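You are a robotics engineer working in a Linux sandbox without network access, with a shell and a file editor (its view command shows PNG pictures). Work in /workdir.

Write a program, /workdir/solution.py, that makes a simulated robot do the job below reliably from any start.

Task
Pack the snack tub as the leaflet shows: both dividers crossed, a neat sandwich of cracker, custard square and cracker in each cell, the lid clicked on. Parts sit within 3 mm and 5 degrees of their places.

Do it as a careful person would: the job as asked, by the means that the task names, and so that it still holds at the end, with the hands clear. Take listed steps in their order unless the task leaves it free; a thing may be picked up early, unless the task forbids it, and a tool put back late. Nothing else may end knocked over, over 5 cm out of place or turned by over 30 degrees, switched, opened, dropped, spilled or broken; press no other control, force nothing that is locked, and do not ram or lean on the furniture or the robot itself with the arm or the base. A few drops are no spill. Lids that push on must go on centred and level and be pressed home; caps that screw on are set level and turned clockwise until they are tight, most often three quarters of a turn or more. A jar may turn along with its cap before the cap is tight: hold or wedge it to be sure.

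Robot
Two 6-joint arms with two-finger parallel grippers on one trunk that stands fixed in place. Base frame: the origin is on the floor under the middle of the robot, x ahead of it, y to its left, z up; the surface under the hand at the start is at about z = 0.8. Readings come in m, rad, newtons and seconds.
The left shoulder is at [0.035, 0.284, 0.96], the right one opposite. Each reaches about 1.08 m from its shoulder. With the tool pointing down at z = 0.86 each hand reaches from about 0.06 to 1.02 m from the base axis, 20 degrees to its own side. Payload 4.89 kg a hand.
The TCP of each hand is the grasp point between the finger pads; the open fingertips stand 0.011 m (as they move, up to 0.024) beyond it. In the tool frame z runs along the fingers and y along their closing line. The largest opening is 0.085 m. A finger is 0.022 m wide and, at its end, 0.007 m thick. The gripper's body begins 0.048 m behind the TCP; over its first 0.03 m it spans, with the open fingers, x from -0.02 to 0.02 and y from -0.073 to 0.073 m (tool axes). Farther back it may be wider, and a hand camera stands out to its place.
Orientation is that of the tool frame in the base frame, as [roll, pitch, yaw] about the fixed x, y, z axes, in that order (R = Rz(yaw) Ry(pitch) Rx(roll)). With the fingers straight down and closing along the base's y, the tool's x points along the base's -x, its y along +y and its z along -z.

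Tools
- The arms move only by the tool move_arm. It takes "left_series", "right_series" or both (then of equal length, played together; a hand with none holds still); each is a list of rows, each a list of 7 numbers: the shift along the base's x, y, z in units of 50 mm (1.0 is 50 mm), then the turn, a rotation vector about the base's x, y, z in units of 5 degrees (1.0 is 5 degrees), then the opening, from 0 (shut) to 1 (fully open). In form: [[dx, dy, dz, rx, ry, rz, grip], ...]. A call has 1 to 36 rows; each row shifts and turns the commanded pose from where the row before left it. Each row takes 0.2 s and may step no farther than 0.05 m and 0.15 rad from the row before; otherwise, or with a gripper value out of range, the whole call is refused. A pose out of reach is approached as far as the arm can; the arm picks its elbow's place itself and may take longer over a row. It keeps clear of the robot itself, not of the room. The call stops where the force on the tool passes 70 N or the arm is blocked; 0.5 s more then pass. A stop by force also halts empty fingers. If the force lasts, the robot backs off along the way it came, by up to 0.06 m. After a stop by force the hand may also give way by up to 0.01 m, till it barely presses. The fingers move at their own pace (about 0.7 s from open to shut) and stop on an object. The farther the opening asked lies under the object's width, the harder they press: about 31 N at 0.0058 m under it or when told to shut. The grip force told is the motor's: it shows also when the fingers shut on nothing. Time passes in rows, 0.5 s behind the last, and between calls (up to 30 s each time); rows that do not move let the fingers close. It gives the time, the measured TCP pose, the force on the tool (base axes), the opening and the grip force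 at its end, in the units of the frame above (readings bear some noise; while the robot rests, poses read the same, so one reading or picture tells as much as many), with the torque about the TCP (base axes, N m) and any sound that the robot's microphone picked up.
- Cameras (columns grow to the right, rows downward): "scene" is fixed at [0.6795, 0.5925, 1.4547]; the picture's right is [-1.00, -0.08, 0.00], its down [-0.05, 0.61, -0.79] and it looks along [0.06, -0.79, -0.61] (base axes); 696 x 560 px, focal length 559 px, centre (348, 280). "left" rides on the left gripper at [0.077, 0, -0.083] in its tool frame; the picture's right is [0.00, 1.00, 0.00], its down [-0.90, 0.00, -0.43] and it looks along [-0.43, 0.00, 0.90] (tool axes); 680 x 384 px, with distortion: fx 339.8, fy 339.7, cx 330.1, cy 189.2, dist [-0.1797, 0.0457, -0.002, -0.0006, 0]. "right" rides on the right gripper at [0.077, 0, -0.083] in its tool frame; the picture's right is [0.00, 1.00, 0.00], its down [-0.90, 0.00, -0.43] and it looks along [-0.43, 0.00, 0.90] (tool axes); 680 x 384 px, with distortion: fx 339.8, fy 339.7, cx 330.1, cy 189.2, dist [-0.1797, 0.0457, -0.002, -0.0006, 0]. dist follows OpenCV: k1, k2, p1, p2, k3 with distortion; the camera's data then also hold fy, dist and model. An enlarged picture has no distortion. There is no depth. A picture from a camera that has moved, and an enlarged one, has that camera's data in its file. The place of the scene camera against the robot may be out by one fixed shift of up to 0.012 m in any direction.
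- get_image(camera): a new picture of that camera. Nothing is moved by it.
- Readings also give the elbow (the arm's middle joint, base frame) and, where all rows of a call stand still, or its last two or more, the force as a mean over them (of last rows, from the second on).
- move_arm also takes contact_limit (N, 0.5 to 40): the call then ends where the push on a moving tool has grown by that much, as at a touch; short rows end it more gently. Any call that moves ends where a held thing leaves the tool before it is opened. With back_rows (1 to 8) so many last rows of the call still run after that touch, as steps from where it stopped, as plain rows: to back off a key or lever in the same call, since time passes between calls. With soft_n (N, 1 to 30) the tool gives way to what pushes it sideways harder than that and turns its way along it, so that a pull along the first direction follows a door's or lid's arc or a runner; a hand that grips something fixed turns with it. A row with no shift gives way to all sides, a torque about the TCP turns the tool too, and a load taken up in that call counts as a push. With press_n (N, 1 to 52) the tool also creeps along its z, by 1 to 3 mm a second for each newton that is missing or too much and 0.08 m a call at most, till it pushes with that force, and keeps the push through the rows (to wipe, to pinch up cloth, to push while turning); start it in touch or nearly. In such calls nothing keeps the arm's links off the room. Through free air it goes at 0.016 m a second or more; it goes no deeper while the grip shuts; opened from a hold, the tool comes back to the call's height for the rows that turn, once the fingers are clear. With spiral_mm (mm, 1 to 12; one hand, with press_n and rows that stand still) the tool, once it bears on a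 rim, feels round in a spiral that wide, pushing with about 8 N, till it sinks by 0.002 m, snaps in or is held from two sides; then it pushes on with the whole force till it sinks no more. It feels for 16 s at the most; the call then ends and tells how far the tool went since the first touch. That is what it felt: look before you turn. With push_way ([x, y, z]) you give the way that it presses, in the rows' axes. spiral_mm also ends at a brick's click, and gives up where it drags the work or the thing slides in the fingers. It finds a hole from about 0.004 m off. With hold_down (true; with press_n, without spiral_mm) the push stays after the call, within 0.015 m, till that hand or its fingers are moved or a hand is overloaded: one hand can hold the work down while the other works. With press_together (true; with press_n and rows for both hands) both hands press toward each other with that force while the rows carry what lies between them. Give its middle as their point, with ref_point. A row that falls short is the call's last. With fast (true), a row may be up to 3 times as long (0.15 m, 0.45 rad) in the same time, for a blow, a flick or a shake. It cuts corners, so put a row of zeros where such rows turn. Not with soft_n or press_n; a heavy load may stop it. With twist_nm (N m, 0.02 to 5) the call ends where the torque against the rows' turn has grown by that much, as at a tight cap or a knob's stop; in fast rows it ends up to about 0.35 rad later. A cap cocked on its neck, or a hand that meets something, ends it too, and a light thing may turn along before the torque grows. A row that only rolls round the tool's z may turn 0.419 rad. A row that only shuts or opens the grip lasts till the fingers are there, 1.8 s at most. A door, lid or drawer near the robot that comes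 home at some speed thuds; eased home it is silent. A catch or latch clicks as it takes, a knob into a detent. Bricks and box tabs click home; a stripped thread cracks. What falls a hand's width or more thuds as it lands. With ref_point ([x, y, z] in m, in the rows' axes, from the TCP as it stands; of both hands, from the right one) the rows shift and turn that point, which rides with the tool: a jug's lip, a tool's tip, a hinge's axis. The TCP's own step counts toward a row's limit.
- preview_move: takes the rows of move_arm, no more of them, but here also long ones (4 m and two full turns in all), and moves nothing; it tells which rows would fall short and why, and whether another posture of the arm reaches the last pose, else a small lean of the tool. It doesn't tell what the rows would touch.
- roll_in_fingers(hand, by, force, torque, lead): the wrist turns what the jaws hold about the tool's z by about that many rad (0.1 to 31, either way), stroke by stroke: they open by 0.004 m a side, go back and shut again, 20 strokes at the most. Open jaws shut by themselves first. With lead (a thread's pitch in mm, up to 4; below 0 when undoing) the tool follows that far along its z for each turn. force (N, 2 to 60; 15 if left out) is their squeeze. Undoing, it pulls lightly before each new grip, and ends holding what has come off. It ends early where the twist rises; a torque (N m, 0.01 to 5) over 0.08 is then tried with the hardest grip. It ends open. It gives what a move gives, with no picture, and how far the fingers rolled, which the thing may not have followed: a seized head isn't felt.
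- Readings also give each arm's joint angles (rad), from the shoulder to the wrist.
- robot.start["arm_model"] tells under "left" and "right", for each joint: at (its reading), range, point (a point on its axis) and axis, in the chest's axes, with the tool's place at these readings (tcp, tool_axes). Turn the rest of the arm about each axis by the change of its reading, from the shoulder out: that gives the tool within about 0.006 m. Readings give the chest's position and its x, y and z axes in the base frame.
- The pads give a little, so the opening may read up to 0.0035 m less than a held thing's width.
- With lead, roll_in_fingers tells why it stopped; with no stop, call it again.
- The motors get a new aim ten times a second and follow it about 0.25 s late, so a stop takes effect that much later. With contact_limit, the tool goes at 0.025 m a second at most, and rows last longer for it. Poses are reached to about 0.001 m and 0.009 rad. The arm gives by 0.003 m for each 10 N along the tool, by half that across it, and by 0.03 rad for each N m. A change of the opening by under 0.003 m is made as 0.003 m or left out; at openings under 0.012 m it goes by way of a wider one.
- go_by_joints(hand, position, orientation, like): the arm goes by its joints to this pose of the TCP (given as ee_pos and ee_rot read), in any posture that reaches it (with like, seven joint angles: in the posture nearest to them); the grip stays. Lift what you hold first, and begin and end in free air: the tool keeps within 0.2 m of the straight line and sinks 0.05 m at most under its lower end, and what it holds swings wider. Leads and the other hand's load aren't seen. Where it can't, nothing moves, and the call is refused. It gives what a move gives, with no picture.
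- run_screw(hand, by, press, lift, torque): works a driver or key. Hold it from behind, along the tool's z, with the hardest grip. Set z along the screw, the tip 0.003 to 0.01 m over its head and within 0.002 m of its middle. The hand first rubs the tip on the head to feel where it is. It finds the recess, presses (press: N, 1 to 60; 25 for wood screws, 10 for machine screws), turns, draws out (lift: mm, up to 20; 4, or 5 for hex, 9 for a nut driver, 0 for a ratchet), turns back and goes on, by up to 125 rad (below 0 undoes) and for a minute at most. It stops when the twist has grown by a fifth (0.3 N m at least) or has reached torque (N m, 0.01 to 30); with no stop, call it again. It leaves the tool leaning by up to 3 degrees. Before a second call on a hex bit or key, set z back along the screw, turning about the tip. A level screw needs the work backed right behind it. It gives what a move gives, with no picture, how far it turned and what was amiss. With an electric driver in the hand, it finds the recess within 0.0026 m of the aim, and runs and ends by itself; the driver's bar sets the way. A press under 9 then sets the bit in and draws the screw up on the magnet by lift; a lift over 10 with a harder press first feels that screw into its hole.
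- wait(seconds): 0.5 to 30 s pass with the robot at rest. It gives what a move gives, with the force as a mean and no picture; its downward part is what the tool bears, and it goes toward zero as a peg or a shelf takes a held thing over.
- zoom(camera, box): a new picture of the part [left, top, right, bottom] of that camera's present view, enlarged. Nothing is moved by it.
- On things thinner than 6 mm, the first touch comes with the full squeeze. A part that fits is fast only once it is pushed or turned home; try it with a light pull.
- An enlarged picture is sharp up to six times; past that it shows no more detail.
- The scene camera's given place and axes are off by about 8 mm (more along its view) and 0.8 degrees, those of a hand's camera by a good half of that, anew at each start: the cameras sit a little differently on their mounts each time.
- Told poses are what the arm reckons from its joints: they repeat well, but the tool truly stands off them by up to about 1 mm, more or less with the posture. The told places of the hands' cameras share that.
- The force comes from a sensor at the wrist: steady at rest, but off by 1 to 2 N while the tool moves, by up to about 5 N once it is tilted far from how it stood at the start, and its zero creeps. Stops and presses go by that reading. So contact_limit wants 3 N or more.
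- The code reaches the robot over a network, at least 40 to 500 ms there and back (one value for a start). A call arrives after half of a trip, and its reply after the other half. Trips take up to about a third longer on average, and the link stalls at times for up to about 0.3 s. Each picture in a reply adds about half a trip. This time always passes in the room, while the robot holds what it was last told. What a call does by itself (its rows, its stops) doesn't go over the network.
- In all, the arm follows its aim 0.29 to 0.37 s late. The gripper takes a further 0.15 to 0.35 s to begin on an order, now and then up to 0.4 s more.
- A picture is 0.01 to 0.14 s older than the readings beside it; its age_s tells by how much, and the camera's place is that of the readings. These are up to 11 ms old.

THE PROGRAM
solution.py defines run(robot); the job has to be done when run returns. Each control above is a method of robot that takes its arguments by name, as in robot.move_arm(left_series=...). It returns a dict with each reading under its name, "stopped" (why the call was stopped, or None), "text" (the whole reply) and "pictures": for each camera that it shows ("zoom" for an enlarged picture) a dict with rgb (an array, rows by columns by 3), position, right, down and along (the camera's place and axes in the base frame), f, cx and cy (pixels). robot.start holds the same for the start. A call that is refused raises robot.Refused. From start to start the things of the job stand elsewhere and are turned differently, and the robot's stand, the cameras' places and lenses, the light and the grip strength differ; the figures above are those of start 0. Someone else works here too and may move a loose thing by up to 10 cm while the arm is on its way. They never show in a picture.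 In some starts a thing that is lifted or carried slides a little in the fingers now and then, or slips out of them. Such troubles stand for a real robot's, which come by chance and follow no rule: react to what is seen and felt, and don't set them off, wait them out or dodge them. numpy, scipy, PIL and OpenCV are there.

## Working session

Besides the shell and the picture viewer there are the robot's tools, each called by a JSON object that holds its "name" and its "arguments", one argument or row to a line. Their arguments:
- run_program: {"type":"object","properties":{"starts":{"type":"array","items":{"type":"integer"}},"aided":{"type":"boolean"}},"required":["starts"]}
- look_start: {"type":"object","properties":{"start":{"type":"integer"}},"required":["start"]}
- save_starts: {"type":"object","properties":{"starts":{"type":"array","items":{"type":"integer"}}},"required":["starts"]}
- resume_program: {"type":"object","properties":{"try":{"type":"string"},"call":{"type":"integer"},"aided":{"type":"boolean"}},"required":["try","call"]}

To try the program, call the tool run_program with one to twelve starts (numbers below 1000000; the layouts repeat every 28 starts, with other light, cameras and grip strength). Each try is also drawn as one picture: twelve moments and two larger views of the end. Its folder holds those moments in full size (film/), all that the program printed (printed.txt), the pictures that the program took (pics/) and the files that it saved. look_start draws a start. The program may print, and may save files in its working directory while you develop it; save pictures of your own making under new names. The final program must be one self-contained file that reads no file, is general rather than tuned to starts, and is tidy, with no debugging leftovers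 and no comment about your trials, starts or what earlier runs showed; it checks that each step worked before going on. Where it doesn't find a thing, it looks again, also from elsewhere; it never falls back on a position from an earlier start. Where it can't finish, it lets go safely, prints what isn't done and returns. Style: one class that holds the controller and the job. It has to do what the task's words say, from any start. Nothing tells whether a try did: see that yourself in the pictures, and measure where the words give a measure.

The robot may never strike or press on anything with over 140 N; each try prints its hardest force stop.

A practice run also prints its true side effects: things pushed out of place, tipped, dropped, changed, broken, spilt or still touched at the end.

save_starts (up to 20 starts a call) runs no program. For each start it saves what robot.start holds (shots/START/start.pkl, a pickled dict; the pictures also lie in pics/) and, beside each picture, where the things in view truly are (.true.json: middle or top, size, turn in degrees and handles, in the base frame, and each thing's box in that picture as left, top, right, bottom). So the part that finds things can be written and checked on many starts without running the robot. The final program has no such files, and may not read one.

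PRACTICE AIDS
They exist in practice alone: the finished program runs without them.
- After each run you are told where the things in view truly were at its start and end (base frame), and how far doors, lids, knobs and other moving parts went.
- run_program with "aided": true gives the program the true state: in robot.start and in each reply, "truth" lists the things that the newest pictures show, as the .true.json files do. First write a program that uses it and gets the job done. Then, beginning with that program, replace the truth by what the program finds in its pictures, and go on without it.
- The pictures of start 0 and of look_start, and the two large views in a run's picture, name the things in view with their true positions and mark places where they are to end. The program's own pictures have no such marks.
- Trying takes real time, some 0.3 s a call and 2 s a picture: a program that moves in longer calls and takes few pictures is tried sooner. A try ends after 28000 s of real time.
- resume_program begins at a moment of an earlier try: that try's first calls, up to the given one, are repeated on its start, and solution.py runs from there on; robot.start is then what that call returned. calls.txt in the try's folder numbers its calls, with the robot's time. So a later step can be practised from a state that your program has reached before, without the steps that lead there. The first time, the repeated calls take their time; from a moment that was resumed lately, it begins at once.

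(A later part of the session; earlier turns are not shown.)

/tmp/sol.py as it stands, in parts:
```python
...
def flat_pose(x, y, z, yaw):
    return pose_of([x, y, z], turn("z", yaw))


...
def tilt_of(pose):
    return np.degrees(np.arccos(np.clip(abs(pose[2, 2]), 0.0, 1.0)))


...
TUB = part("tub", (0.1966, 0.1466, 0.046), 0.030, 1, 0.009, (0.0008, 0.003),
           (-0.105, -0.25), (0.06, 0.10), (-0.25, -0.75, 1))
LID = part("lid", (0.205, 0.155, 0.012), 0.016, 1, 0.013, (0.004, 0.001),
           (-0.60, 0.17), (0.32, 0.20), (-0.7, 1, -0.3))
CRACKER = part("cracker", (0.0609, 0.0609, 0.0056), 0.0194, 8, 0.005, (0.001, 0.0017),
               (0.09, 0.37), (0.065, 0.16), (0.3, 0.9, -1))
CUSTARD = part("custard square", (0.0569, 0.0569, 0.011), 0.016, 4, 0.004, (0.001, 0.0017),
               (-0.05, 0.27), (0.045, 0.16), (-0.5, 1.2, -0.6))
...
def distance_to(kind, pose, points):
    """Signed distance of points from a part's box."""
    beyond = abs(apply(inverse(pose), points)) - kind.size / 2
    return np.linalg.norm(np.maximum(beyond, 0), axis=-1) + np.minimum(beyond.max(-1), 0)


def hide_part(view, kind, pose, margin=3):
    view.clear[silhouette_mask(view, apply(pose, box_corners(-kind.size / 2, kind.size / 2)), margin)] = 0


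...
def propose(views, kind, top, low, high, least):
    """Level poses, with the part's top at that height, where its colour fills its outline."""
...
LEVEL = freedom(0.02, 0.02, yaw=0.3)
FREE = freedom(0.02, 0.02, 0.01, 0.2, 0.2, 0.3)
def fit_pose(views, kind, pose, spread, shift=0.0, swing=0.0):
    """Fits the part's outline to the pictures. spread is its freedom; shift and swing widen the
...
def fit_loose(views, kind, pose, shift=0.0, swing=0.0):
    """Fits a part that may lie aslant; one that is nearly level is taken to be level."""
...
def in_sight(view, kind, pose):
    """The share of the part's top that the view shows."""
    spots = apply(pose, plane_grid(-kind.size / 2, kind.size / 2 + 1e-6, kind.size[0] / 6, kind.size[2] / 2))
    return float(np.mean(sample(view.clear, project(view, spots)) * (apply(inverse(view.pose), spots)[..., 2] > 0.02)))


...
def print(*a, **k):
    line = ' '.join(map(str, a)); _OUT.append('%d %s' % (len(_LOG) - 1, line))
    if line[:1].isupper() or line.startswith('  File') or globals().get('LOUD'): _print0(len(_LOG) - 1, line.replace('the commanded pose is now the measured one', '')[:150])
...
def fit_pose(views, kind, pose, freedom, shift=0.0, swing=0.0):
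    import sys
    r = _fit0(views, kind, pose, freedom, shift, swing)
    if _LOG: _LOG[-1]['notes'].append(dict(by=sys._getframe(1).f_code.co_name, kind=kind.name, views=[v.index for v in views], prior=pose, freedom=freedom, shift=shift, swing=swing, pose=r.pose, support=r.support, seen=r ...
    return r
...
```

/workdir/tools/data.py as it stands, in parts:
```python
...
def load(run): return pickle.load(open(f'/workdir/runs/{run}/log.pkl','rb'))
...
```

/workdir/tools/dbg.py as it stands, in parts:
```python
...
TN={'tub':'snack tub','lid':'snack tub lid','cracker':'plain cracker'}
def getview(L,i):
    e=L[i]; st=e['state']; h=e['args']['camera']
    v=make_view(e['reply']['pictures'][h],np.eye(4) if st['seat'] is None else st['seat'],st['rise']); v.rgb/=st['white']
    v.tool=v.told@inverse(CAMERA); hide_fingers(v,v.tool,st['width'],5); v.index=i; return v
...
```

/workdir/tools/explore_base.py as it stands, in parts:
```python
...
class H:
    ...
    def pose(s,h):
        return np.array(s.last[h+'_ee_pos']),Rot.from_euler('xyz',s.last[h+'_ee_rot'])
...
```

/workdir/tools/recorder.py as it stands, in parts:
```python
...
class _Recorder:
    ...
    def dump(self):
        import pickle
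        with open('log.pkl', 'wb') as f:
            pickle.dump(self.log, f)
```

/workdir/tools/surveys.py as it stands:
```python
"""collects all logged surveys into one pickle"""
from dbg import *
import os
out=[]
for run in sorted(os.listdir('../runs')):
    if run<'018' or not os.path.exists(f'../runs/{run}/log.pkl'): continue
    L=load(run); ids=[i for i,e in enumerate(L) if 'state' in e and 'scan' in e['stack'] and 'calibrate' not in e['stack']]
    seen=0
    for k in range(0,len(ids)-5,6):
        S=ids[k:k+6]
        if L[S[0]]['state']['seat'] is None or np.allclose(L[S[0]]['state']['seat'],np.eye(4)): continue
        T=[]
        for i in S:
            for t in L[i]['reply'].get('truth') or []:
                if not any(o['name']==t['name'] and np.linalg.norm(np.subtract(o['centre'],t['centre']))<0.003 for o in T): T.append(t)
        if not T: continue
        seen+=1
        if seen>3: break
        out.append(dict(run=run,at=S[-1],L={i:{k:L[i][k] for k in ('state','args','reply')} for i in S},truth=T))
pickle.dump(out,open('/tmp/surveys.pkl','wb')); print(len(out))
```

```bash
cd /workdir/tools; python3 - <<'E'
s=open('surveys.py').read()
s=s.replace("        if seen>3: break\n","        if seen>1 and (run<'026' or seen%3!=2): continue\n").replace("np.subtract(o['centre'],t['centre']))<0.003 for o in T): T.append(t)","np.subtract(o['centre'],t['centre']))<0.003 for o in T): T.append(t)").replace("                if not any(o['name']","                if 'centre' in t and not any(o['name']")
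open('surveys.py','w').write(s)
E
python3 surveys.py; cat > t_sur2.py <<'E'
from dbg import *
BENCH=(np.array([0.45,-0.80]),np.array([1.08,0.45]))
def one(s):
    views=[getview(s['L'],i) for i in s['L']]; out=[]
    def true(kind): return [t for t in s['truth'] if t['name']==TN.get(kind.name,kind.name)]
    T=true(TUB)[0]; tub=flat_pose(*T['centre'],T['yaw'])
    for kind in (TUB,LID,CRACKER,CUSTARD):
        C=[np.array(t['centre']) for t in true(kind) if kind is TUB or distance_to(TUB,tub,np.array(t['centre']))>0.012]; hit=set()
        for sc,p in propose(views,kind,kind.top,*BENCH,0.08 if kind is TUB else 0.3):
            sh=[v for v in views if in_sight(v,kind,p)>0.4] or views
            if kind is TUB: f=fit_pose(sh,kind,p,LEVEL,0.04,8)
            else:
                rough=fit_pose(sh,kind,p,FREE,0.008,6).pose if kind is LID else p
                f=fit_loose(sh,kind,rough,0.004*(kind is not LID),5)
            d=[np.linalg.norm(f.pose[:2,3]-c[:2]) for c in C]; ok=bool(d) and min(d)<0.03
            if ok: hit.add(int(np.argmin(d)))
            out.append((s['run'],s['at'],kind.name,ok,sc,f.support,f.strength,f.seen,len(sh),*f.pose[:3,3],tilt_of(f.pose),min(d) if d else 1))
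        for k,c in enumerate(C):
            if k not in hit: out.append((s['run'],s['at'],kind.name,'miss',0,0,0,0,0,*c,0,0))
        if kind is TUB:
            for v in views: hide_part(v,TUB,tub,4)
    return out
if __name__=='__main__':
    S=pickle.load(open('/tmp/surveys.pkl','rb'))
    from multiprocessing import Pool
    pickle.dump(sum(Pool(2).map(one,S,1),[]),open('/tmp/sur2.pkl','wb'))
E
time OMP_NUM_THREADS=1 python3 t_sur2.py; cat > t_sur2b.py <<'E'
import pickle,numpy as np
R=pickle.load(open('/tmp/sur2.pkl','rb')); np.set_printoptions(precision=2,suppress=True,linewidth=160)
for k in ('tub','lid','cracker','custard square'):
    T=[r for r in R if r[2]==k and r[3] is True]; A=np.array([r[4:] for r in T])
    print('==',k,len(T),'pct 0,2,10,50: score',np.percentile(A[:,0],[0,2,10,50]),'sup',np.percentile(A[:,1],[0,2,10,50]),'str',np.percentile(A[:,2],[0,2,10,50]))
    f=lambda r:print('  ',r[0],r[1],r[3],np.array(r[4:]))
    for r in sorted(T,key=lambda r:r[4]+r[5])[:4]: f(r)
    for r in sorted([r for r in R if r[2]==k and r[3] is False],key=lambda r:-r[4]-r[5])[:7]: f(r)
    for r in [r for r in R if r[2]==k and r[3]=='miss'][:5]: f(r)
E
python3 t_sur2b.py
```

```text
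92
real	3m42.218s
user	7m1.373s
sys	0m12.891s
Traceback (most recent call last):
  File "/workdir/tools/t_sur2b.py", line 5, in <module>
    print('==',k,len(T),'pct 0,2,10,50: score',np.percentile(A[:,0],[0,2,10,50]),'sup',np.percentile(A[:,1],[0,2,10,50]),'str',np.percentile(A[:,2],[0,2,10,50]))
                                                             ~^^^^^
IndexError: too many indices for array: array is 1-dimensional, but 2 were indexed
```

```bash
cd /workdir/tools; sed -i "s/r\[3\] is True/str(r[3])=='True'/; s/r\[3\] is False/str(r[3])=='False'/; s/r\[3\]=='miss'/str(r[3])=='miss'/" t_sur2b.py; python3 t_sur2b.py
```

```text
== tub 89 pct 0,2,10,50: score [0.22 0.25 0.27 0.52] sup [0.26 0.46 0.59 0.83] str [0.15 0.32 0.42 0.56]
   028_start3 594 True [ 0.4   0.26  0.15  0.83  4.    0.87 -0.13  0.82  0.    0.01]
   026_start3 519 True [ 0.49  0.47  0.33  0.88  4.    0.91 -0.14  0.82  0.    0.  ]
   028_start6 499 True [ 0.38  0.63  0.44  0.72  6.    0.84 -0.11  0.82  0.    0.  ]
   026_start3 441 True [ 0.49  0.53  0.36  0.94  4.    0.91 -0.14  0.82  0.    0.  ]
   026_start6 55 False [ 0.17  0.48  0.2   0.64  1.    1.05 -0.7   0.82  0.    0.64]
   037_start3 749 False [ 0.22  0.41  0.26  0.73  5.    0.93 -0.16  0.82  0.    0.04]
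   037_start3 803 False [ 0.22  0.41  0.25  0.67  6.    0.93 -0.16  0.82  0.    0.04]
   037_start6 55 False [ 0.16  0.46  0.19  0.64  1.    1.05 -0.7   0.82  0.    0.64]
   028_start6 499 False [ 0.16  0.46  0.25  0.66  1.    1.04 -0.7   0.82  0.    0.63]
   037_start3 695 False [ 0.22  0.39  0.25  0.67  6.    0.93 -0.16  0.82  0.    0.04]
   028_start6 55 False [ 0.16  0.45  0.23  0.7   1.    1.04 -0.7   0.82  0.    0.64]
   037_start3 695 miss [ 0.    0.    0.    0.    0.    0.91 -0.14  0.82  0.    0.  ]
   037_start3 749 miss [ 0.    0.    0.    0.    0.    0.91 -0.14  0.82  0.    0.  ]
   037_start3 803 miss [ 0.    0.    0.    0.    0.    0.91 -0.14  0.82  0.    0.  ]
== lid 92 pct 0,2,10,50: score [0.72 0.73 0.74 0.8 ] sup [0.61 0.63 0.69 0.86] str [0.53 0.55 0.6  0.74]
   037_start3 73 True [0.8  0.61 0.54 0.81 5.   0.92 0.14 0.81 0.   0.  ]
   026_start3 441 True [0.81 0.61 0.53 0.81 5.   0.92 0.14 0.81 0.   0.  ]
   037_start1 55 True [0.74 0.68 0.57 0.65 4.   0.8  0.24 0.8  0.   0.  ]
   026_start3 519 True [0.8  0.64 0.56 0.8  5.   0.92 0.14 0.81 0.   0.  ]
== cracker 575 pct 0,2,10,50: score [0.51 0.55 0.62 0.69] sup [0.5  0.55 0.62 0.82] str [0.49 0.54 0.61 0.8 ]
   028_start3 441 True [ 0.62  0.5   0.49  0.85  4.    0.7  -0.07  0.82  0.    0.  ]
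   037_start6 928 True [ 0.57  0.57  0.56  1.    3.    0.73 -0.1   0.81  0.    0.  ]
   028_start3 525 True [ 0.63  0.53  0.52  1.    3.    0.7  -0.07  0.82  0.    0.  ]
   028_start6 389 True [0.61 0.56 0.55 0.9  3.   0.63 0.   0.81 0.   0.  ]
   037_start1 1048 False [ 0.42  0.63  0.47  1.    2.    1.06 -0.23  0.8   0.    0.56]
   028_start6 499 False [ 0.36  0.68  0.52  1.    1.    1.08 -0.27  0.81  6.35  0.52]
   037_start1 405 False [ 0.43  0.6   0.46  1.    2.    1.06 -0.23  0.8   0.    0.51]
   032_start1 202 False [ 0.44  0.58  0.44  1.    2.    1.04 -0.22  0.82  5.63  0.44]
   032_start1 54 False [ 0.41  0.61  0.46  0.9   4.    1.05 -0.23  0.8   0.    0.46]
   028_start6 598 False [ 0.38  0.63  0.51  1.    1.    1.08 -0.27  0.82  6.63  0.52]
   032_start1 316 False [ 0.44  0.57  0.39  1.    2.    1.05 -0.23  0.8   0.    0.45]
== custard square 314 pct 0,2,10,50: score [0.34 0.61 0.66 0.79] sup [0.49 0.56 0.64 0.82] str [0.41 0.47 0.56 0.7 ]
   037_start3 73 True [ 0.61  0.57  0.49  0.87  4.    0.78 -0.2   0.81  0.    0.  ]
   026_start3 73 True [ 0.61  0.58  0.5   0.85  4.    0.78 -0.2   0.81  0.    0.  ]
   026_start3 441 True [ 0.67  0.54  0.45  0.78  5.    0.78 -0.2   0.82  0.    0.  ]
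   026_start3 55 True [ 0.66  0.55  0.47  0.85  5.    0.78 -0.2   0.81  3.59  0.  ]
   037_start12 1009 miss [ 0.    0.    0.    0.    0.    0.82 -0.27  0.83  0.    0.  ]
```

```bash
cd /workdir/tools; awk '$1>1090' ../runs/037_start12/out.txt | cut -c1-130 | head -70; python3 dbg.py 037_start12 list 1428 1475 | grep -v "fit_loose" | cut -c1-140
```

```text
1097 DROP 10 cracker [-48.   8.  38.]
1097 Looking again: staged.
1133   fallen? cracker (array([ 0.8921, -0.1553,  0.8334]), 21, np.float64(0.85))
1159    touch (np.float64(2.275), np.float64(-0.02434915390791833)) 0.0003
1166 cracker [-0.0485  0.036 ] off [ 1.  -0.1 -0.9] -0.0 0.0 tub moved [ 0.1 -0.1]
1196    touch None -0.0003
1203 cracker [0.0485 0.036 ] off [ 0.  -0.9  0.4] 0.1 4.0 tub moved [-0.1  0. ]
1203 Looking again: the cracker doesn't sit right.
1229 cracker [0.0485 0.036 ] off [-0.3 -0.8 -0.2] 0.3 0.0 tub moved [-0.  -0.2]
1247 DROP 12 cracker [-48. -59.  38.]
1247 Looking again: staged.
1273 cracker [-0.0485 -0.036 ] off [-18.    3.6   8.6] -3.7 8.7 tub moved [-0.   0.1]
1283   fallen? cracker (array([ 0.8296, -0.1638,  0.8381]), 31, np.float64(0.83))
1309    touch (np.float64(2.88), np.float64(-0.1095809548542391)) -0.0004
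1316 cracker [-0.0485 -0.036 ] off [-0.5 -0.7 -0.6] -0.6 0.0 tub moved [ 0.1 -0.2]
1332 DROP 13 cracker [ -15. -125.   38.]
1332 Looking again: staged.
1390    touch None 0.0
1397 cracker [ 0.0485 -0.036 ] off [ 0.3 -0.8 -0.3] 0.1 0.0 tub moved [-0.1  0.1]
1426   fallen? lid (array([ 0.7174, -0.001 ,  0.8188]), 0, np.float64(0.55))
1470    pressed 46.76 None
1472    weight -2.4699999999999998
1473 Looking again: the lid hasn't clicked on.
1510   fallen? lid (array([ 0.7188, -0.0016,  0.8183]), 0, np.float64(0.51))
1530   caught at 0.0131 2.9 0.119 [0. 0. 0.]
1536   caught at 0.0141 2.9 0.182 [0. 1. 1.]
1542   caught at 0.0151 3.1 0.275 [ 0. -1. -1.]
1549   caught at 0.0151 3.1 0.165 [1. 0. 0.]
1555   caught at 0.0161 2.7 0.08 [-1.  0.  0.]
1561   caught at 0.0171 2.4 0.062 [1. 1. 1.]
1567   caught at 0.0181 2.7 0.145 [-1. -1. -1.]
1574   caught at 0.0181 2.9 0.083 [ 1. -1. -1.]
1580   caught at 0.0191 2.6 -0.017 [-1.  1.  1.]
1587   caught at 0.0191 2.4 0.08 [0. 2. 2.]
1593   caught at 0.0201 2.4 0.111 [ 0. -2. -2.]
1600   caught at 0.0201 2.0 0.071 [2. 0. 0.]
1607   caught at 0.0201 2.3 0.09 [-2.  0.  0.]
1614   caught at 0.0201 2.6 0.077 [2. 2. 2.]
1621   caught at 0.0201 2.6 0.11 [-2. -2. -2.]
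1628   caught at 0.0201 2.9 0.06 [ 2. -2. -2.]
1635   caught at 0.0201 2.5 0.075 [-2.  2.  2.]
1642   caught at 0.0201 2.4 0.057 [0. 3. 3.]
1650   caught at 0.0191 2.1 0.1 [ 0. -3. -3.]
1657   caught at 0.0191 2.8 0.041 [3. 0. 0.]
1663   caught at 0.0201 2.5 0.059 [-3.  0.  0.]
1670   caught at 0.0201 2.7 0.019 [3. 3. 3.]
1677   caught at 0.0201 3.2 0.088 [-3. -3. -3.]
1684   caught at 0.0201 3.0 0.102 [ 3. -3. -3.]
1685 Looking again: the lid doesn't nest on the tub.
1753    pressed 21.39 snap
1755    weight 2.92
1763 Lid off [0.9 0.1 1.6] 0.0
1764 The tub is packed and its lid is on.
1428 IMG pick/_look
      pick lid sup 0.84 str 0.78 seen 0.84 g-1.5 [0.7164 0.0007 0.8188] -90.17 err [-0.6  2.7  2.8] y-0 t0/2
1429 fetch/pick/move 5 [0.7168 0.0011 0.861 ] F [-0.2, -0.6, 0.0] w 84.8 0.0N 
1430 IMG pick/_look
      pick lid sup 0.85 str 0.79 seen 0.84 g-0.5 [0.7172 0.0013 0.8169] -90.20 err [0.2 3.3 0.9] y-0 t0/2
1431 fetch/pick/move 2 [0.7166 0.0011 0.8599] F [-0.3, -0.4, 0.2] w 84.8 0.1N 
1432 pack/fetch/pick 8 [0.7168 0.0011 0.8393] F [-0.1, -0.7, 0.2] w 84.8 0.0N 
1433 pick/grip/set_opening 1 [0.7167 0.0009 0.8396] F [-0.1, -0.9, 1.0] w 70.5 44.2N 
1434 fetch/pick/move 4 [0.717  0.001  0.8533] F [-0.3, 0.2, -1.1] w 70.5 44.2N 
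1435 IMG pick/_look
      measure_load lid sup 0.84 str 0.76 seen 0.63 g0.1 [0.7179 0.0052 0.8303] -89.81 err [0.9 4.2 1.3] y0 t0/2
      measure_load lid sup 0.90 str 0.83 seen 0.49 g0.0 [ 0.7128 -0.0034  0.8382] -90.43 err [-4.2 -4.4  9.2] y-0 t1/2
1436 carry/travel/move 15 [ 0.8901 -0.2058  0.8803] F [-0.4, 0.0, -0.2] w 70.5 44.1N 
1437 IMG close_lid/_look
      measure_load lid sup 1.00 str 0.92 seen 0.63 g0.0 [ 0.8899 -0.2015  0.8573] -77.59 err [-0.1  3.5  0.3] y0 t0/2
      measure_load lid sup 1.00 str 0.92 seen 0.63 g0.0 [ 0.8899 -0.2015  0.8574] -77.58 err [-0.1  3.5  0.4] y0 t0/2
1438 pack/close_lid/move 2 [ 0.89   -0.2053  0.8812] F [0.0, -0.1, -0.8] w 70.5 44.7N 
1439 IMG close_lid/_look
      measure_load lid sup 1.00 str 0.92 seen 0.63 g0.0 [ 0.8899 -0.2017  0.858 ] -77.61 err [-0.1  3.3  1. ] y0 t0/2
      measure_load lid sup 1.00 str 0.92 seen 0.63 g0.0 [ 0.8899 -0.2017  0.858 ] -77.61 err [-0.1  3.3  1. ] y0 t0/2
1440 pack/close_lid/move 2 [ 0.89   -0.2054  0.8821] F [-0.1, -0.5, -0.7] w 70.5 44.7N 
1441 pack/close_lid/feel 5 [ 0.89   -0.2054  0.8821] F [0.0, -0.3, -0.8] w 70.5 44.4N 
1442 work_in/sink/feel 5 [ 0.89   -0.2054  0.8821] F [0.0, -0.4, -1.1] w 70.5 44.8N 
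1443 work_in/sink/feel 5 [ 0.89   -0.2054  0.8821] F [-0.1, -0.4, -0.7] w 70.5 44.5N 
1444 work_in/sink/feel 5 [ 0.89   -0.2054  0.8821] F [-0.3, -0.4, -0.6] w 70.5 44.2N 
1445 work_in/sink/feel 5 [ 0.8901 -0.2055  0.8808] F [-0.4, -0.2, -0.6] w 70.5 44.8N 
1446 work_in/sink/feel 5 [ 0.8903 -0.2054  0.8796] F [-0.6, -0.3, -0.6] w 70.5 44.7N 
1447 work_in/sink/feel 5 [ 0.8901 -0.2054  0.8786] F [0.0, -0.4, -0.1] w 70.5 44.5N 
1448 work_in/sink/feel 5 [ 0.89   -0.2054  0.8771] F [0.1, 0.2, -0.5] w 70.5 44.8N 
1449 work_in/sink/feel 5 [ 0.89   -0.2054  0.8762] F [0.0, -0.1, -0.5] w 70.5 44.6N 
1450 work_in/sink/feel 5 [ 0.89   -0.2055  0.8762] F [-0.2, -0.3, -0.7] w 70.5 44.4N 
1451 work_in/sink/feel 5 [ 0.8899 -0.2054  0.875 ] F [0.2, -0.5, -0.3] w 70.5 44.2N 
1452 work_in/sink/feel 5 [ 0.8902 -0.2054  0.8736] F [0.3, 0.1, -0.2] w 70.5 44.3N 
1453 work_in/sink/feel 5 [ 0.8901 -0.2053  0.8724] F [0.1, -0.5, -0.4] w 70.5 44.0N 
1454 work_in/sink/feel 5 [ 0.89   -0.2055  0.8718] F [0.3, -0.2, 0.8] w 70.5 44.6N 
1455 work_in/sink/feel 5 [ 0.89   -0.2055  0.8717] F [0.8, -0.6, 2.8] w 70.5 43.9N 
1456 work_in/sink/feel 5 [ 0.8899 -0.2055  0.8717] F [0.2, -1.0, 3.8] w 70.5 44.4N 
1457 pack/close_lid/feel 5 [ 0.8899 -0.2055  0.8717] F [0.3, -2.4, 6.8] w 70.5 44.5N 
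1458 pack/close_lid/feel 5 [ 0.89   -0.2055  0.8717] F [0.1, -2.3, 9.9] w 70.5 44.5N 
1459 pack/close_lid/feel 5 [ 0.8902 -0.2055  0.8716] F [-0.5, 2.0, 12.6] w 70.5 45.0N 
1460 pack/close_lid/feel 5 [ 0.8901 -0.2056  0.8715] F [0.8, 2.9, 16.1] w 70.5 44.4N 
1461 pack/close_lid/feel 5 [ 0.8903 -0.2054  0.8714] F [-1.5, -4.9, 19.9] w 70.5 44.3N 
1462 pack/close_lid/feel 5 [ 0.8903 -0.2053  0.8711] F [0.1, 0.0, 22.3] w 69.9 44.4N 
1463 pack/close_lid/feel 5 [ 0.8903 -0.2053  0.8709] F [-0.7, -0.2, 26.0] w 69.9 44.3N 
1464 pack/close_lid/feel 5 [ 0.8904 -0.2053  0.8707] F [-0.1, -4.2, 27.9] w 69.9 44.0N 
1465 pack/close_lid/feel 5 [ 0.8905 -0.2056  0.8705] F [-2.3, 3.3, 30.3] w 69.9 44.0N 
1466 pack/close_lid/feel 5 [ 0.8908 -0.2056  0.8702] F [-3.0, 2.0, 34.8] w 69.9 44.4N 
1467 pack/close_lid/feel 5 [ 0.891  -0.2053  0.87  ] F [-1.2, -5.6, 35.2] w 69.9 44.2N 
1468 pack/close_lid/feel 5 [ 0.8912 -0.2053  0.8699] F [-1.8, 5.3, 39.3] w 69.9 44.0N 
1469 pack/close_lid/feel 5 [ 0.8914 -0.2052  0.8699] F [0.3, -6.8, 42.4] w 69.9 44.2N 
1470 pack/close_lid/feel 5 [ 0.8918 -0.2051  0.87  ] F [-0.6, -7.8, 45.7] w 69.9 44.3N 
1471 pack/close_lid/move 11 [ 0.8901 -0.206   0.8732] F [1.7, -0.7, 1.8] w 69.9 43.5N 
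1472 pack/close_lid/feel 5 [ 0.8899 -0.206   0.8732] F [1.2, -0.9, 1.9] w 69.9 43.9N 
1473 pack/close_lid/move 5 [ 0.8901 -0.206   0.8718] F [-0.1, -1.1, 6.3] w 69.9 43.5N 
1474 empty_hands/lift_clear/move 9 [ 0.8897 -0.2055  0.8995] F [-0.2, -0.6, -1.4] w 69.9 43.6N 
```

```bash
cd /workdir/tools; python3 dbg.py 037_start12 fits 1500 1526 | grep -v "fit_loose\|search_f" | cut -c1-140; python3 dbg.py 037_start12 show 1502 1514 1519 1523
```

```text
1500 IMG look_round/_look
      detect tub sup 1.00 str 0.76 seen 0.93 g0.2 [ 0.89   -0.2006  0.823 ] -77.45 err [ 1.  -0.6  0. ] y-0 t0/0
      detect tub sup 1.00 str 0.76 seen 0.93 g0.2 [ 0.89   -0.2006  0.823 ] 102.55 err [ 1.  -0.6  0. ] y-0 t0/0
1502 IMG look_round/_look
1504 IMG look_round/_look
      locate lid sup 0.75 str 0.69 seen 0.93 g-0.5 [ 0.719  -0.0016  0.8175] 89.88 err [1.  1.4 1.5] y-0 t0/2
1506 IMG look_round/_look
1508 IMG look_round/_look
1510 IMG look_round/_look
1512 IMG pick/_look
      pick lid sup 0.84 str 0.79 seen 0.84 g-1.2 [0.7179 0.0001 0.8183] -90.42 err [-0.1  3.1  2.3] y-0 t0/2
1514 IMG pick/_look
      pick lid sup 0.84 str 0.79 seen 0.84 g-0.5 [0.7186 0.0004 0.8169] -90.41 err [0.6 3.4 0.9] y-0 t0/2
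1519 IMG pick/_look
      measure_load lid sup 0.74 str 0.64 seen 0.63 g0.5 [0.7192 0.0036 0.8305] -90.09 err [1.2 2.6 1.5] y-0 t0/2
      measure_load lid sup 0.92 str 0.85 seen 0.48 g0.0 [ 0.7131 -0.0034  0.8377] -90.43 err [-4.9 -4.4  8.7] y-0 t0/2
1521 IMG close_lid/_look
      measure_load lid sup 0.66 str 0.52 seen 0.46 g-0.1 [ 0.8897 -0.2015  0.8617] -77.88 err [-4.3 -6.5  8.7] y0 t1/1
      measure_load lid sup 0.81 str 0.68 seen 0.59 g-0.0 [ 0.8958 -0.1999  0.8614] -77.63 err [ 1.8 -4.9  8.4] y0 t1/1
1523 IMG close_lid/_look
      measure_load lid sup 0.78 str 0.66 seen 0.59 g-0.1 [ 0.8924 -0.2023  0.8607] -76.69 err [ 2.4 -5.3  7.7] y0 t1/0
      measure_load lid sup 0.81 str 0.67 seen 0.60 g-0.0 [ 0.8924 -0.2021  0.8603] -76.63 err [ 2.4 -5.1  7.3] y0 t1/0
```

View /workdir/view/a.png

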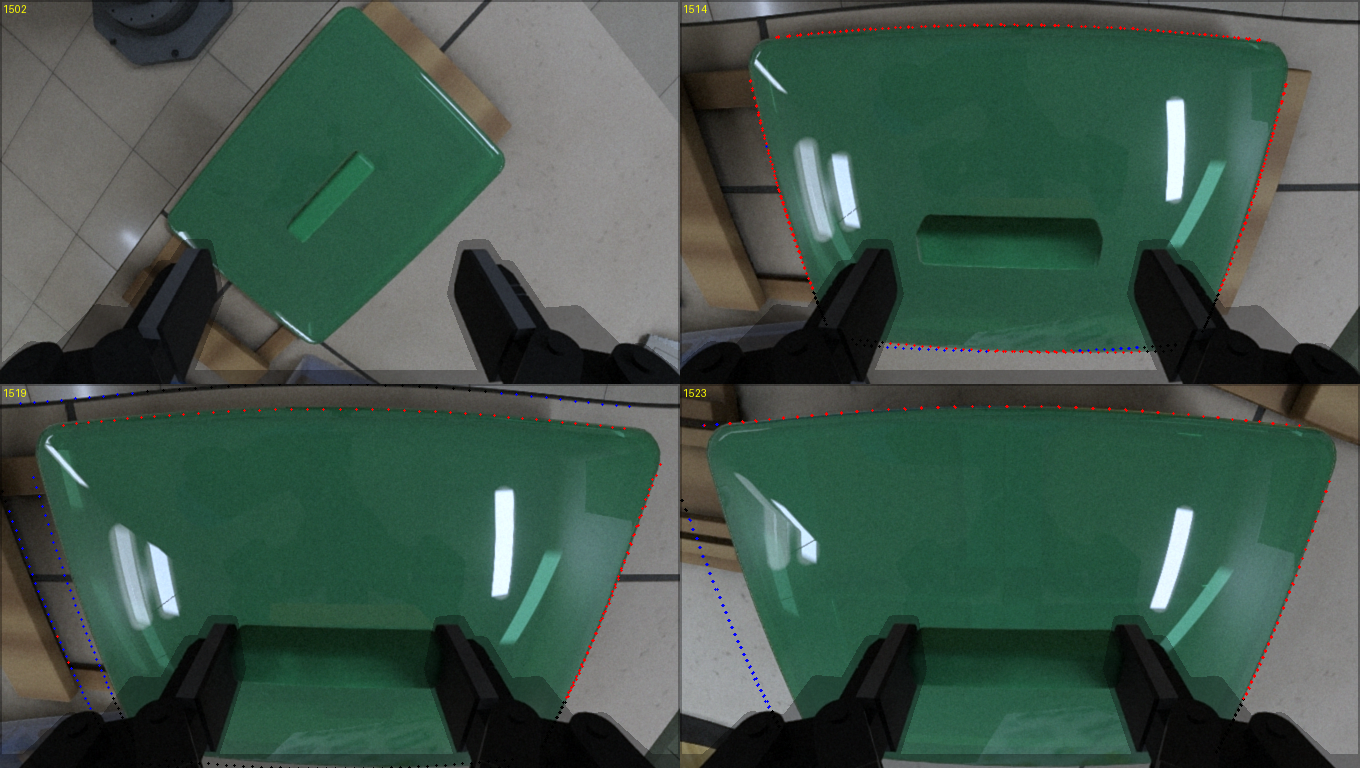

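```bash
cd /workdir; wc -l src/*; cat src/a_geometry.py src/b_views.py
```

```text
   96 src/a_geometry.py
  141 src/b_views.py
  401 src/c_fit.py
  190 src/d_plan.py
  850 src/e_job.py
 1678 total
"""Packs a snack tub: crossed dividers, four cracker sandwiches and the lid."""
from contextlib import suppress
from types import SimpleNamespace

import cv2
import numpy as np
from scipy.optimize import least_squares
from scipy.spatial.transform import Rotation

UP = np.array([0.0, 0.0, 1.0])
FINGERS_DOWN = np.diag([-1.0, 1.0, -1.0])
MAX_OPENING = 0.085
TABLE_Z = 0.8
RESOLUTION = np.array([0.001] * 3 + [np.radians(0.5)] * 3)


# ---------------------------------------------------------------- poses

def pose_of(position, rotation=None):
    pose = np.eye(4)
    pose[:3, 3] = position
    if rotation is not None:
        pose[:3, :3] = rotation
    return pose


def turn(axis, degrees):
    return Rotation.from_euler(axis, degrees, degrees=True).as_matrix()


def flat_pose(x, y, z, yaw):
    return pose_of([x, y, z], turn("z", yaw))


def small_move(twist):
    """The pose made of a shift and a rotation vector."""
    return pose_of(twist[:3], Rotation.from_rotvec(twist[3:]).as_matrix())


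def twist_between(start, goal):
    """The shift and the rotation vector, in base axes, that lead from one pose to the other."""
    return np.concatenate([(goal - start)[:3, 3], Rotation.from_matrix(goal[:3, :3] @ start[:3, :3].T).as_rotvec()])


def twisted(pose, twist):
    return pose_of(pose[:3, 3] + twist[:3], small_move(twist)[:3, :3] @ pose[:3, :3])


def shifted(pose, shift):
    moved = pose.copy()
    moved[:3, 3] += shift
    return moved


def apply(pose, points):
    return np.asarray(points) @ pose[:3, :3].T + pose[:3, 3]


def inverse(pose):
    return pose_of(-pose[:3, :3].T @ pose[:3, 3], pose[:3, :3].T)


def yaw_of(pose):
    return np.degrees(np.arctan2(pose[1, 0], pose[0, 0]))


def tilt_of(pose):
    return np.degrees(np.arccos(np.clip(abs(pose[2, 2]), 0.0, 1.0)))


def wrap(angle, period=360.0):
    return (angle + period / 2) % period - period / 2


def gap(a, b):
    """Distance of two poses in the table's plane."""
    return np.linalg.norm(a[:2, 3] - b[:2, 3])


def tool_rotation(yaw, lean=0.0, roll=0.0):
    """Fingers down; at yaw 0 they close along y and a lean points them ahead."""
    return turn("z", yaw) @ FINGERS_DOWN @ turn("y", -lean) @ turn("x", roll)


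def tool_yaw(pose):
    return np.degrees(np.arctan2(-pose[0, 1], pose[1, 1]))


def tip_length(opening):
    """How far the fingertips stand beyond the TCP: they swing on a parallel linkage."""
    return np.sqrt(0.0575 ** 2 - (opening / 2 - 0.0055) ** 2) - 0.033


def box_corners(low, high):
    return np.array([[x, y, z] for x in (low[0], high[0]) for y in (low[1], high[1])
                     for z in (low[2], high[2])])


# ---------------------------------------------------------------- pictures

def make_view(picture, correction=np.eye(4), rise=0.0):
    """A picture with its lens and its camera's pose, corrected for the camera's seat."""
    axes = np.column_stack([picture["right"], picture["down"], picture["along"]])
    told = pose_of(np.add(picture["position"], rise * UP), Rotation.from_matrix(axes).as_matrix())
    lens = np.array([[picture["f"], 0, picture["cx"]],
                     [0, picture.get("fy", picture["f"]), picture["cy"]], [0, 0, 1.0]])
    rgb = np.asarray(picture["rgb"], np.float32)
    return SimpleNamespace(rgb=rgb, told=told, pose=told @ correction, lens=lens,
                           dist=np.array(picture.get("dist", np.zeros(5)), float),
                           clear=np.ones(rgb.shape[:2], np.float32), cues={}, screens=[],
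                           light=float(np.percentile(rgb[::8, ::8, 1], 65)) + 10)


def project(view, points):
    local = apply(inverse(view.pose), points)
    depth = np.maximum(local[..., 2], 1e-3)
    x, y = np.clip(local[..., 0] / depth, -4, 4), np.clip(local[..., 1] / depth, -4, 4)
    k1, k2, p1, p2, k3 = view.dist
    r2 = x * x + y * y
    radial = 1 + r2 * (k1 + r2 * (k2 + r2 * k3))
    u = x * radial + 2 * p1 * x * y + p2 * (r2 + 2 * x * x)
    v = y * radial + p1 * (r2 + 2 * y * y) + 2 * p2 * x * y
    return np.stack([u * view.lens[0, 0] + view.lens[0, 2], v * view.lens[1, 1] + view.lens[1, 2]], -1)


def sample(image, pixels):
    """Bilinear samples at an array of rows of pixels; zero outside the picture."""
    pixels = np.asarray(pixels, np.float32)
    return cv2.remap(image, pixels[..., 0], pixels[..., 1], cv2.INTER_LINEAR,
                     borderMode=cv2.BORDER_CONSTANT, borderValue=0)


def is_behind(view, points, boxes):
    """Whether any of the boxes (kind and pose) stands between the camera and each point."""
    behind = np.zeros(points.shape[:-1], bool)
    for kind, pose in boxes:
        eye = apply(inverse(pose), view.pose[:3, 3])
        ways = apply(inverse(pose), points) - eye + 1e-12
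        low, high = ((side * (kind.size / 2 + 0.0005) - eye) / ways for side in (-1, 1))
        enters, leaves = np.minimum(low, high).max(-1), np.maximum(low, high).min(-1)
        behind |= (enters < leaves) & (enters < 0.99) & (leaves > 0)
    return behind


def plane_grid(low, high, step, z):
    """Points of a level plane: rows run along x, columns along y."""
    x, y = np.meshgrid(np.arange(low[0], high[0], step), np.arange(low[1], high[1], step), indexing="ij")
    return np.stack([x, y, np.full_like(x, z)], -1)


def silhouette_mask(view, corners, margin):
    """The pixels that a convex body covers, grown by a margin in pixels."""
    share = np.linspace(0, 1, 5)[:, None, None, None]
    points = (corners[:, None] * share + corners[None] * (1 - share)).reshape(-1, 3)
    points = points[apply(inverse(view.pose), points)[:, 2] > 0.01]
    mask = np.zeros(view.clear.shape, np.uint8)
    if len(points) >= 3:
        hull = cv2.convexHull(np.clip(project(view, points), -3000, 3000).round().astype(np.int32))
        cv2.fillConvexPoly(mask, hull, 1)
        if margin > 0:
            cv2.polylines(mask, [hull], True, 1, 2 * int(margin))
    return mask > 0


def finger_boxes(opening):
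    """Boxes (low and high corner, tool frame) that hold one finger and its links."""
    face, tip = opening / 2, tip_length(opening)
    return [((-0.011, face, tip - 0.038), (0.011, face + 0.0075, tip)),
            ((-0.008, face, tip - 0.038), (0.008, face + 0.0135, tip - 0.008)),
            ((-0.0195, face, tip - 0.080), (0.0195, face + 0.013, tip - 0.040)),
            ((-0.010, face, tip - 0.085), (0.010, face + 0.032, tip - 0.045))]


def hide_fingers(view, tool, opening, margin):
    for low, high in finger_boxes(opening):
        for side in (1, -1):
            corners = apply(tool, box_corners(low, high) * [1, side, 1])
            view.clear[silhouette_mask(view, corners, margin)] = 0
    view.clear[:2] = view.clear[-14:] = view.clear[:, :2] = view.clear[:, -2:] = 0


# ---------------------------------------------------------------- camera seat

def track_texture(views, middle):
    """Rays (camera axes) to the same spots of texture in several views, NaN where unseen."""
    step = 0.0007
    grid = plane_grid(middle[:2] - 0.2, middle[:2] + 0.2, step, middle[2])
    flats, masks = [], []
    for view in views:
        pixels = project(view, grid)
        grey = np.log(sample(view.rgb.mean(2), pixels) + 8)
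        detail = cv2.GaussianBlur(grey, (0, 0), 1.0) - cv2.GaussianBlur(grey, (0, 0), 7.0)
        flats.append((128 + 120 * np.tanh(detail * 7)).astype(np.uint8))
        masks.append(cv2.erode((sample(view.clear, pixels) > 0.99).astype(np.uint8), np.ones((25, 25))))
    spots = cv2.goodFeaturesToTrack(flats[0], 700, 0.02, 8, mask=masks[0], blockSize=7)
    if spots is None:
        return np.zeros((0, len(views), 3))
    rays = np.full((len(spots), len(views), 3), np.nan)
    options = dict(winSize=(21, 21), maxLevel=3, criteria=(3, 40, 0.005))
    for k, view in enumerate(views):
        there, found, _ = cv2.calcOpticalFlowPyrLK(flats[0], flats[k], spots, None, **options)
        back, returned, _ = cv2.calcOpticalFlowPyrLK(flats[k], flats[0], there, None, **options)
        good = (found & returned).ravel().astype(bool) & (np.linalg.norm(back - spots, axis=2).ravel() < 0.4)
        good &= sample(masks[k], there).ravel() > 0
        points = grid[0, 0] + np.column_stack([there[:, 0, 1], there[:, 0, 0], np.zeros(len(there))]) * step
        local = apply(inverse(view.pose), points[good])
        rays[good, k] = local / np.linalg.norm(local, axis=1, keepdims=True)
    return rays[np.isfinite(rays[..., 0]).sum(1) >= 4]


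def intersect_rays(poses, rays):
    """The point nearest to each bundle of rays, and how far each ray misses it."""
    seen = np.isfinite(rays[..., :1])
    ways = np.einsum("kij,nkj->nki", poses[:, :3, :3], np.nan_to_num(rays))
    across = (np.eye(3) - ways[..., None] * ways[..., None, :]) * seen[..., None]
    origins = poses[:, :3, 3]
    points = np.linalg.solve(across.sum(1), np.einsum("nkij,kj->ni", across, origins)[..., None])[..., 0]
    return points, np.einsum("nkij,nkj->nki", across, points[:, None] - origins)


def solve_seat(views, middle):
    """How the camera sits against its told pose, so that all views agree; None if unsure."""
    told = np.array([view.told for view in views])
    twist = np.zeros(6)
    for _ in range(2):
        rays = track_texture(views, middle)
        for limit in (0.0015, 0.0007, None):
            if len(rays) < 25:
                return None
            twist = least_squares(lambda t: intersect_rays(told @ small_move(t), rays)[1].ravel() * 1e3,
                                  twist, loss="soft_l1", f_scale=0.2, x_scale=1e-3).x
            points, misses = intersect_rays(told @ small_move(twist), rays)
            if limit:
                rays = rays[np.linalg.norm(misses, axis=2).max(1) < limit]
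        for view in views:
            view.pose = view.told @ small_move(twist)
    return SimpleNamespace(seat=small_move(twist), points=points)
```

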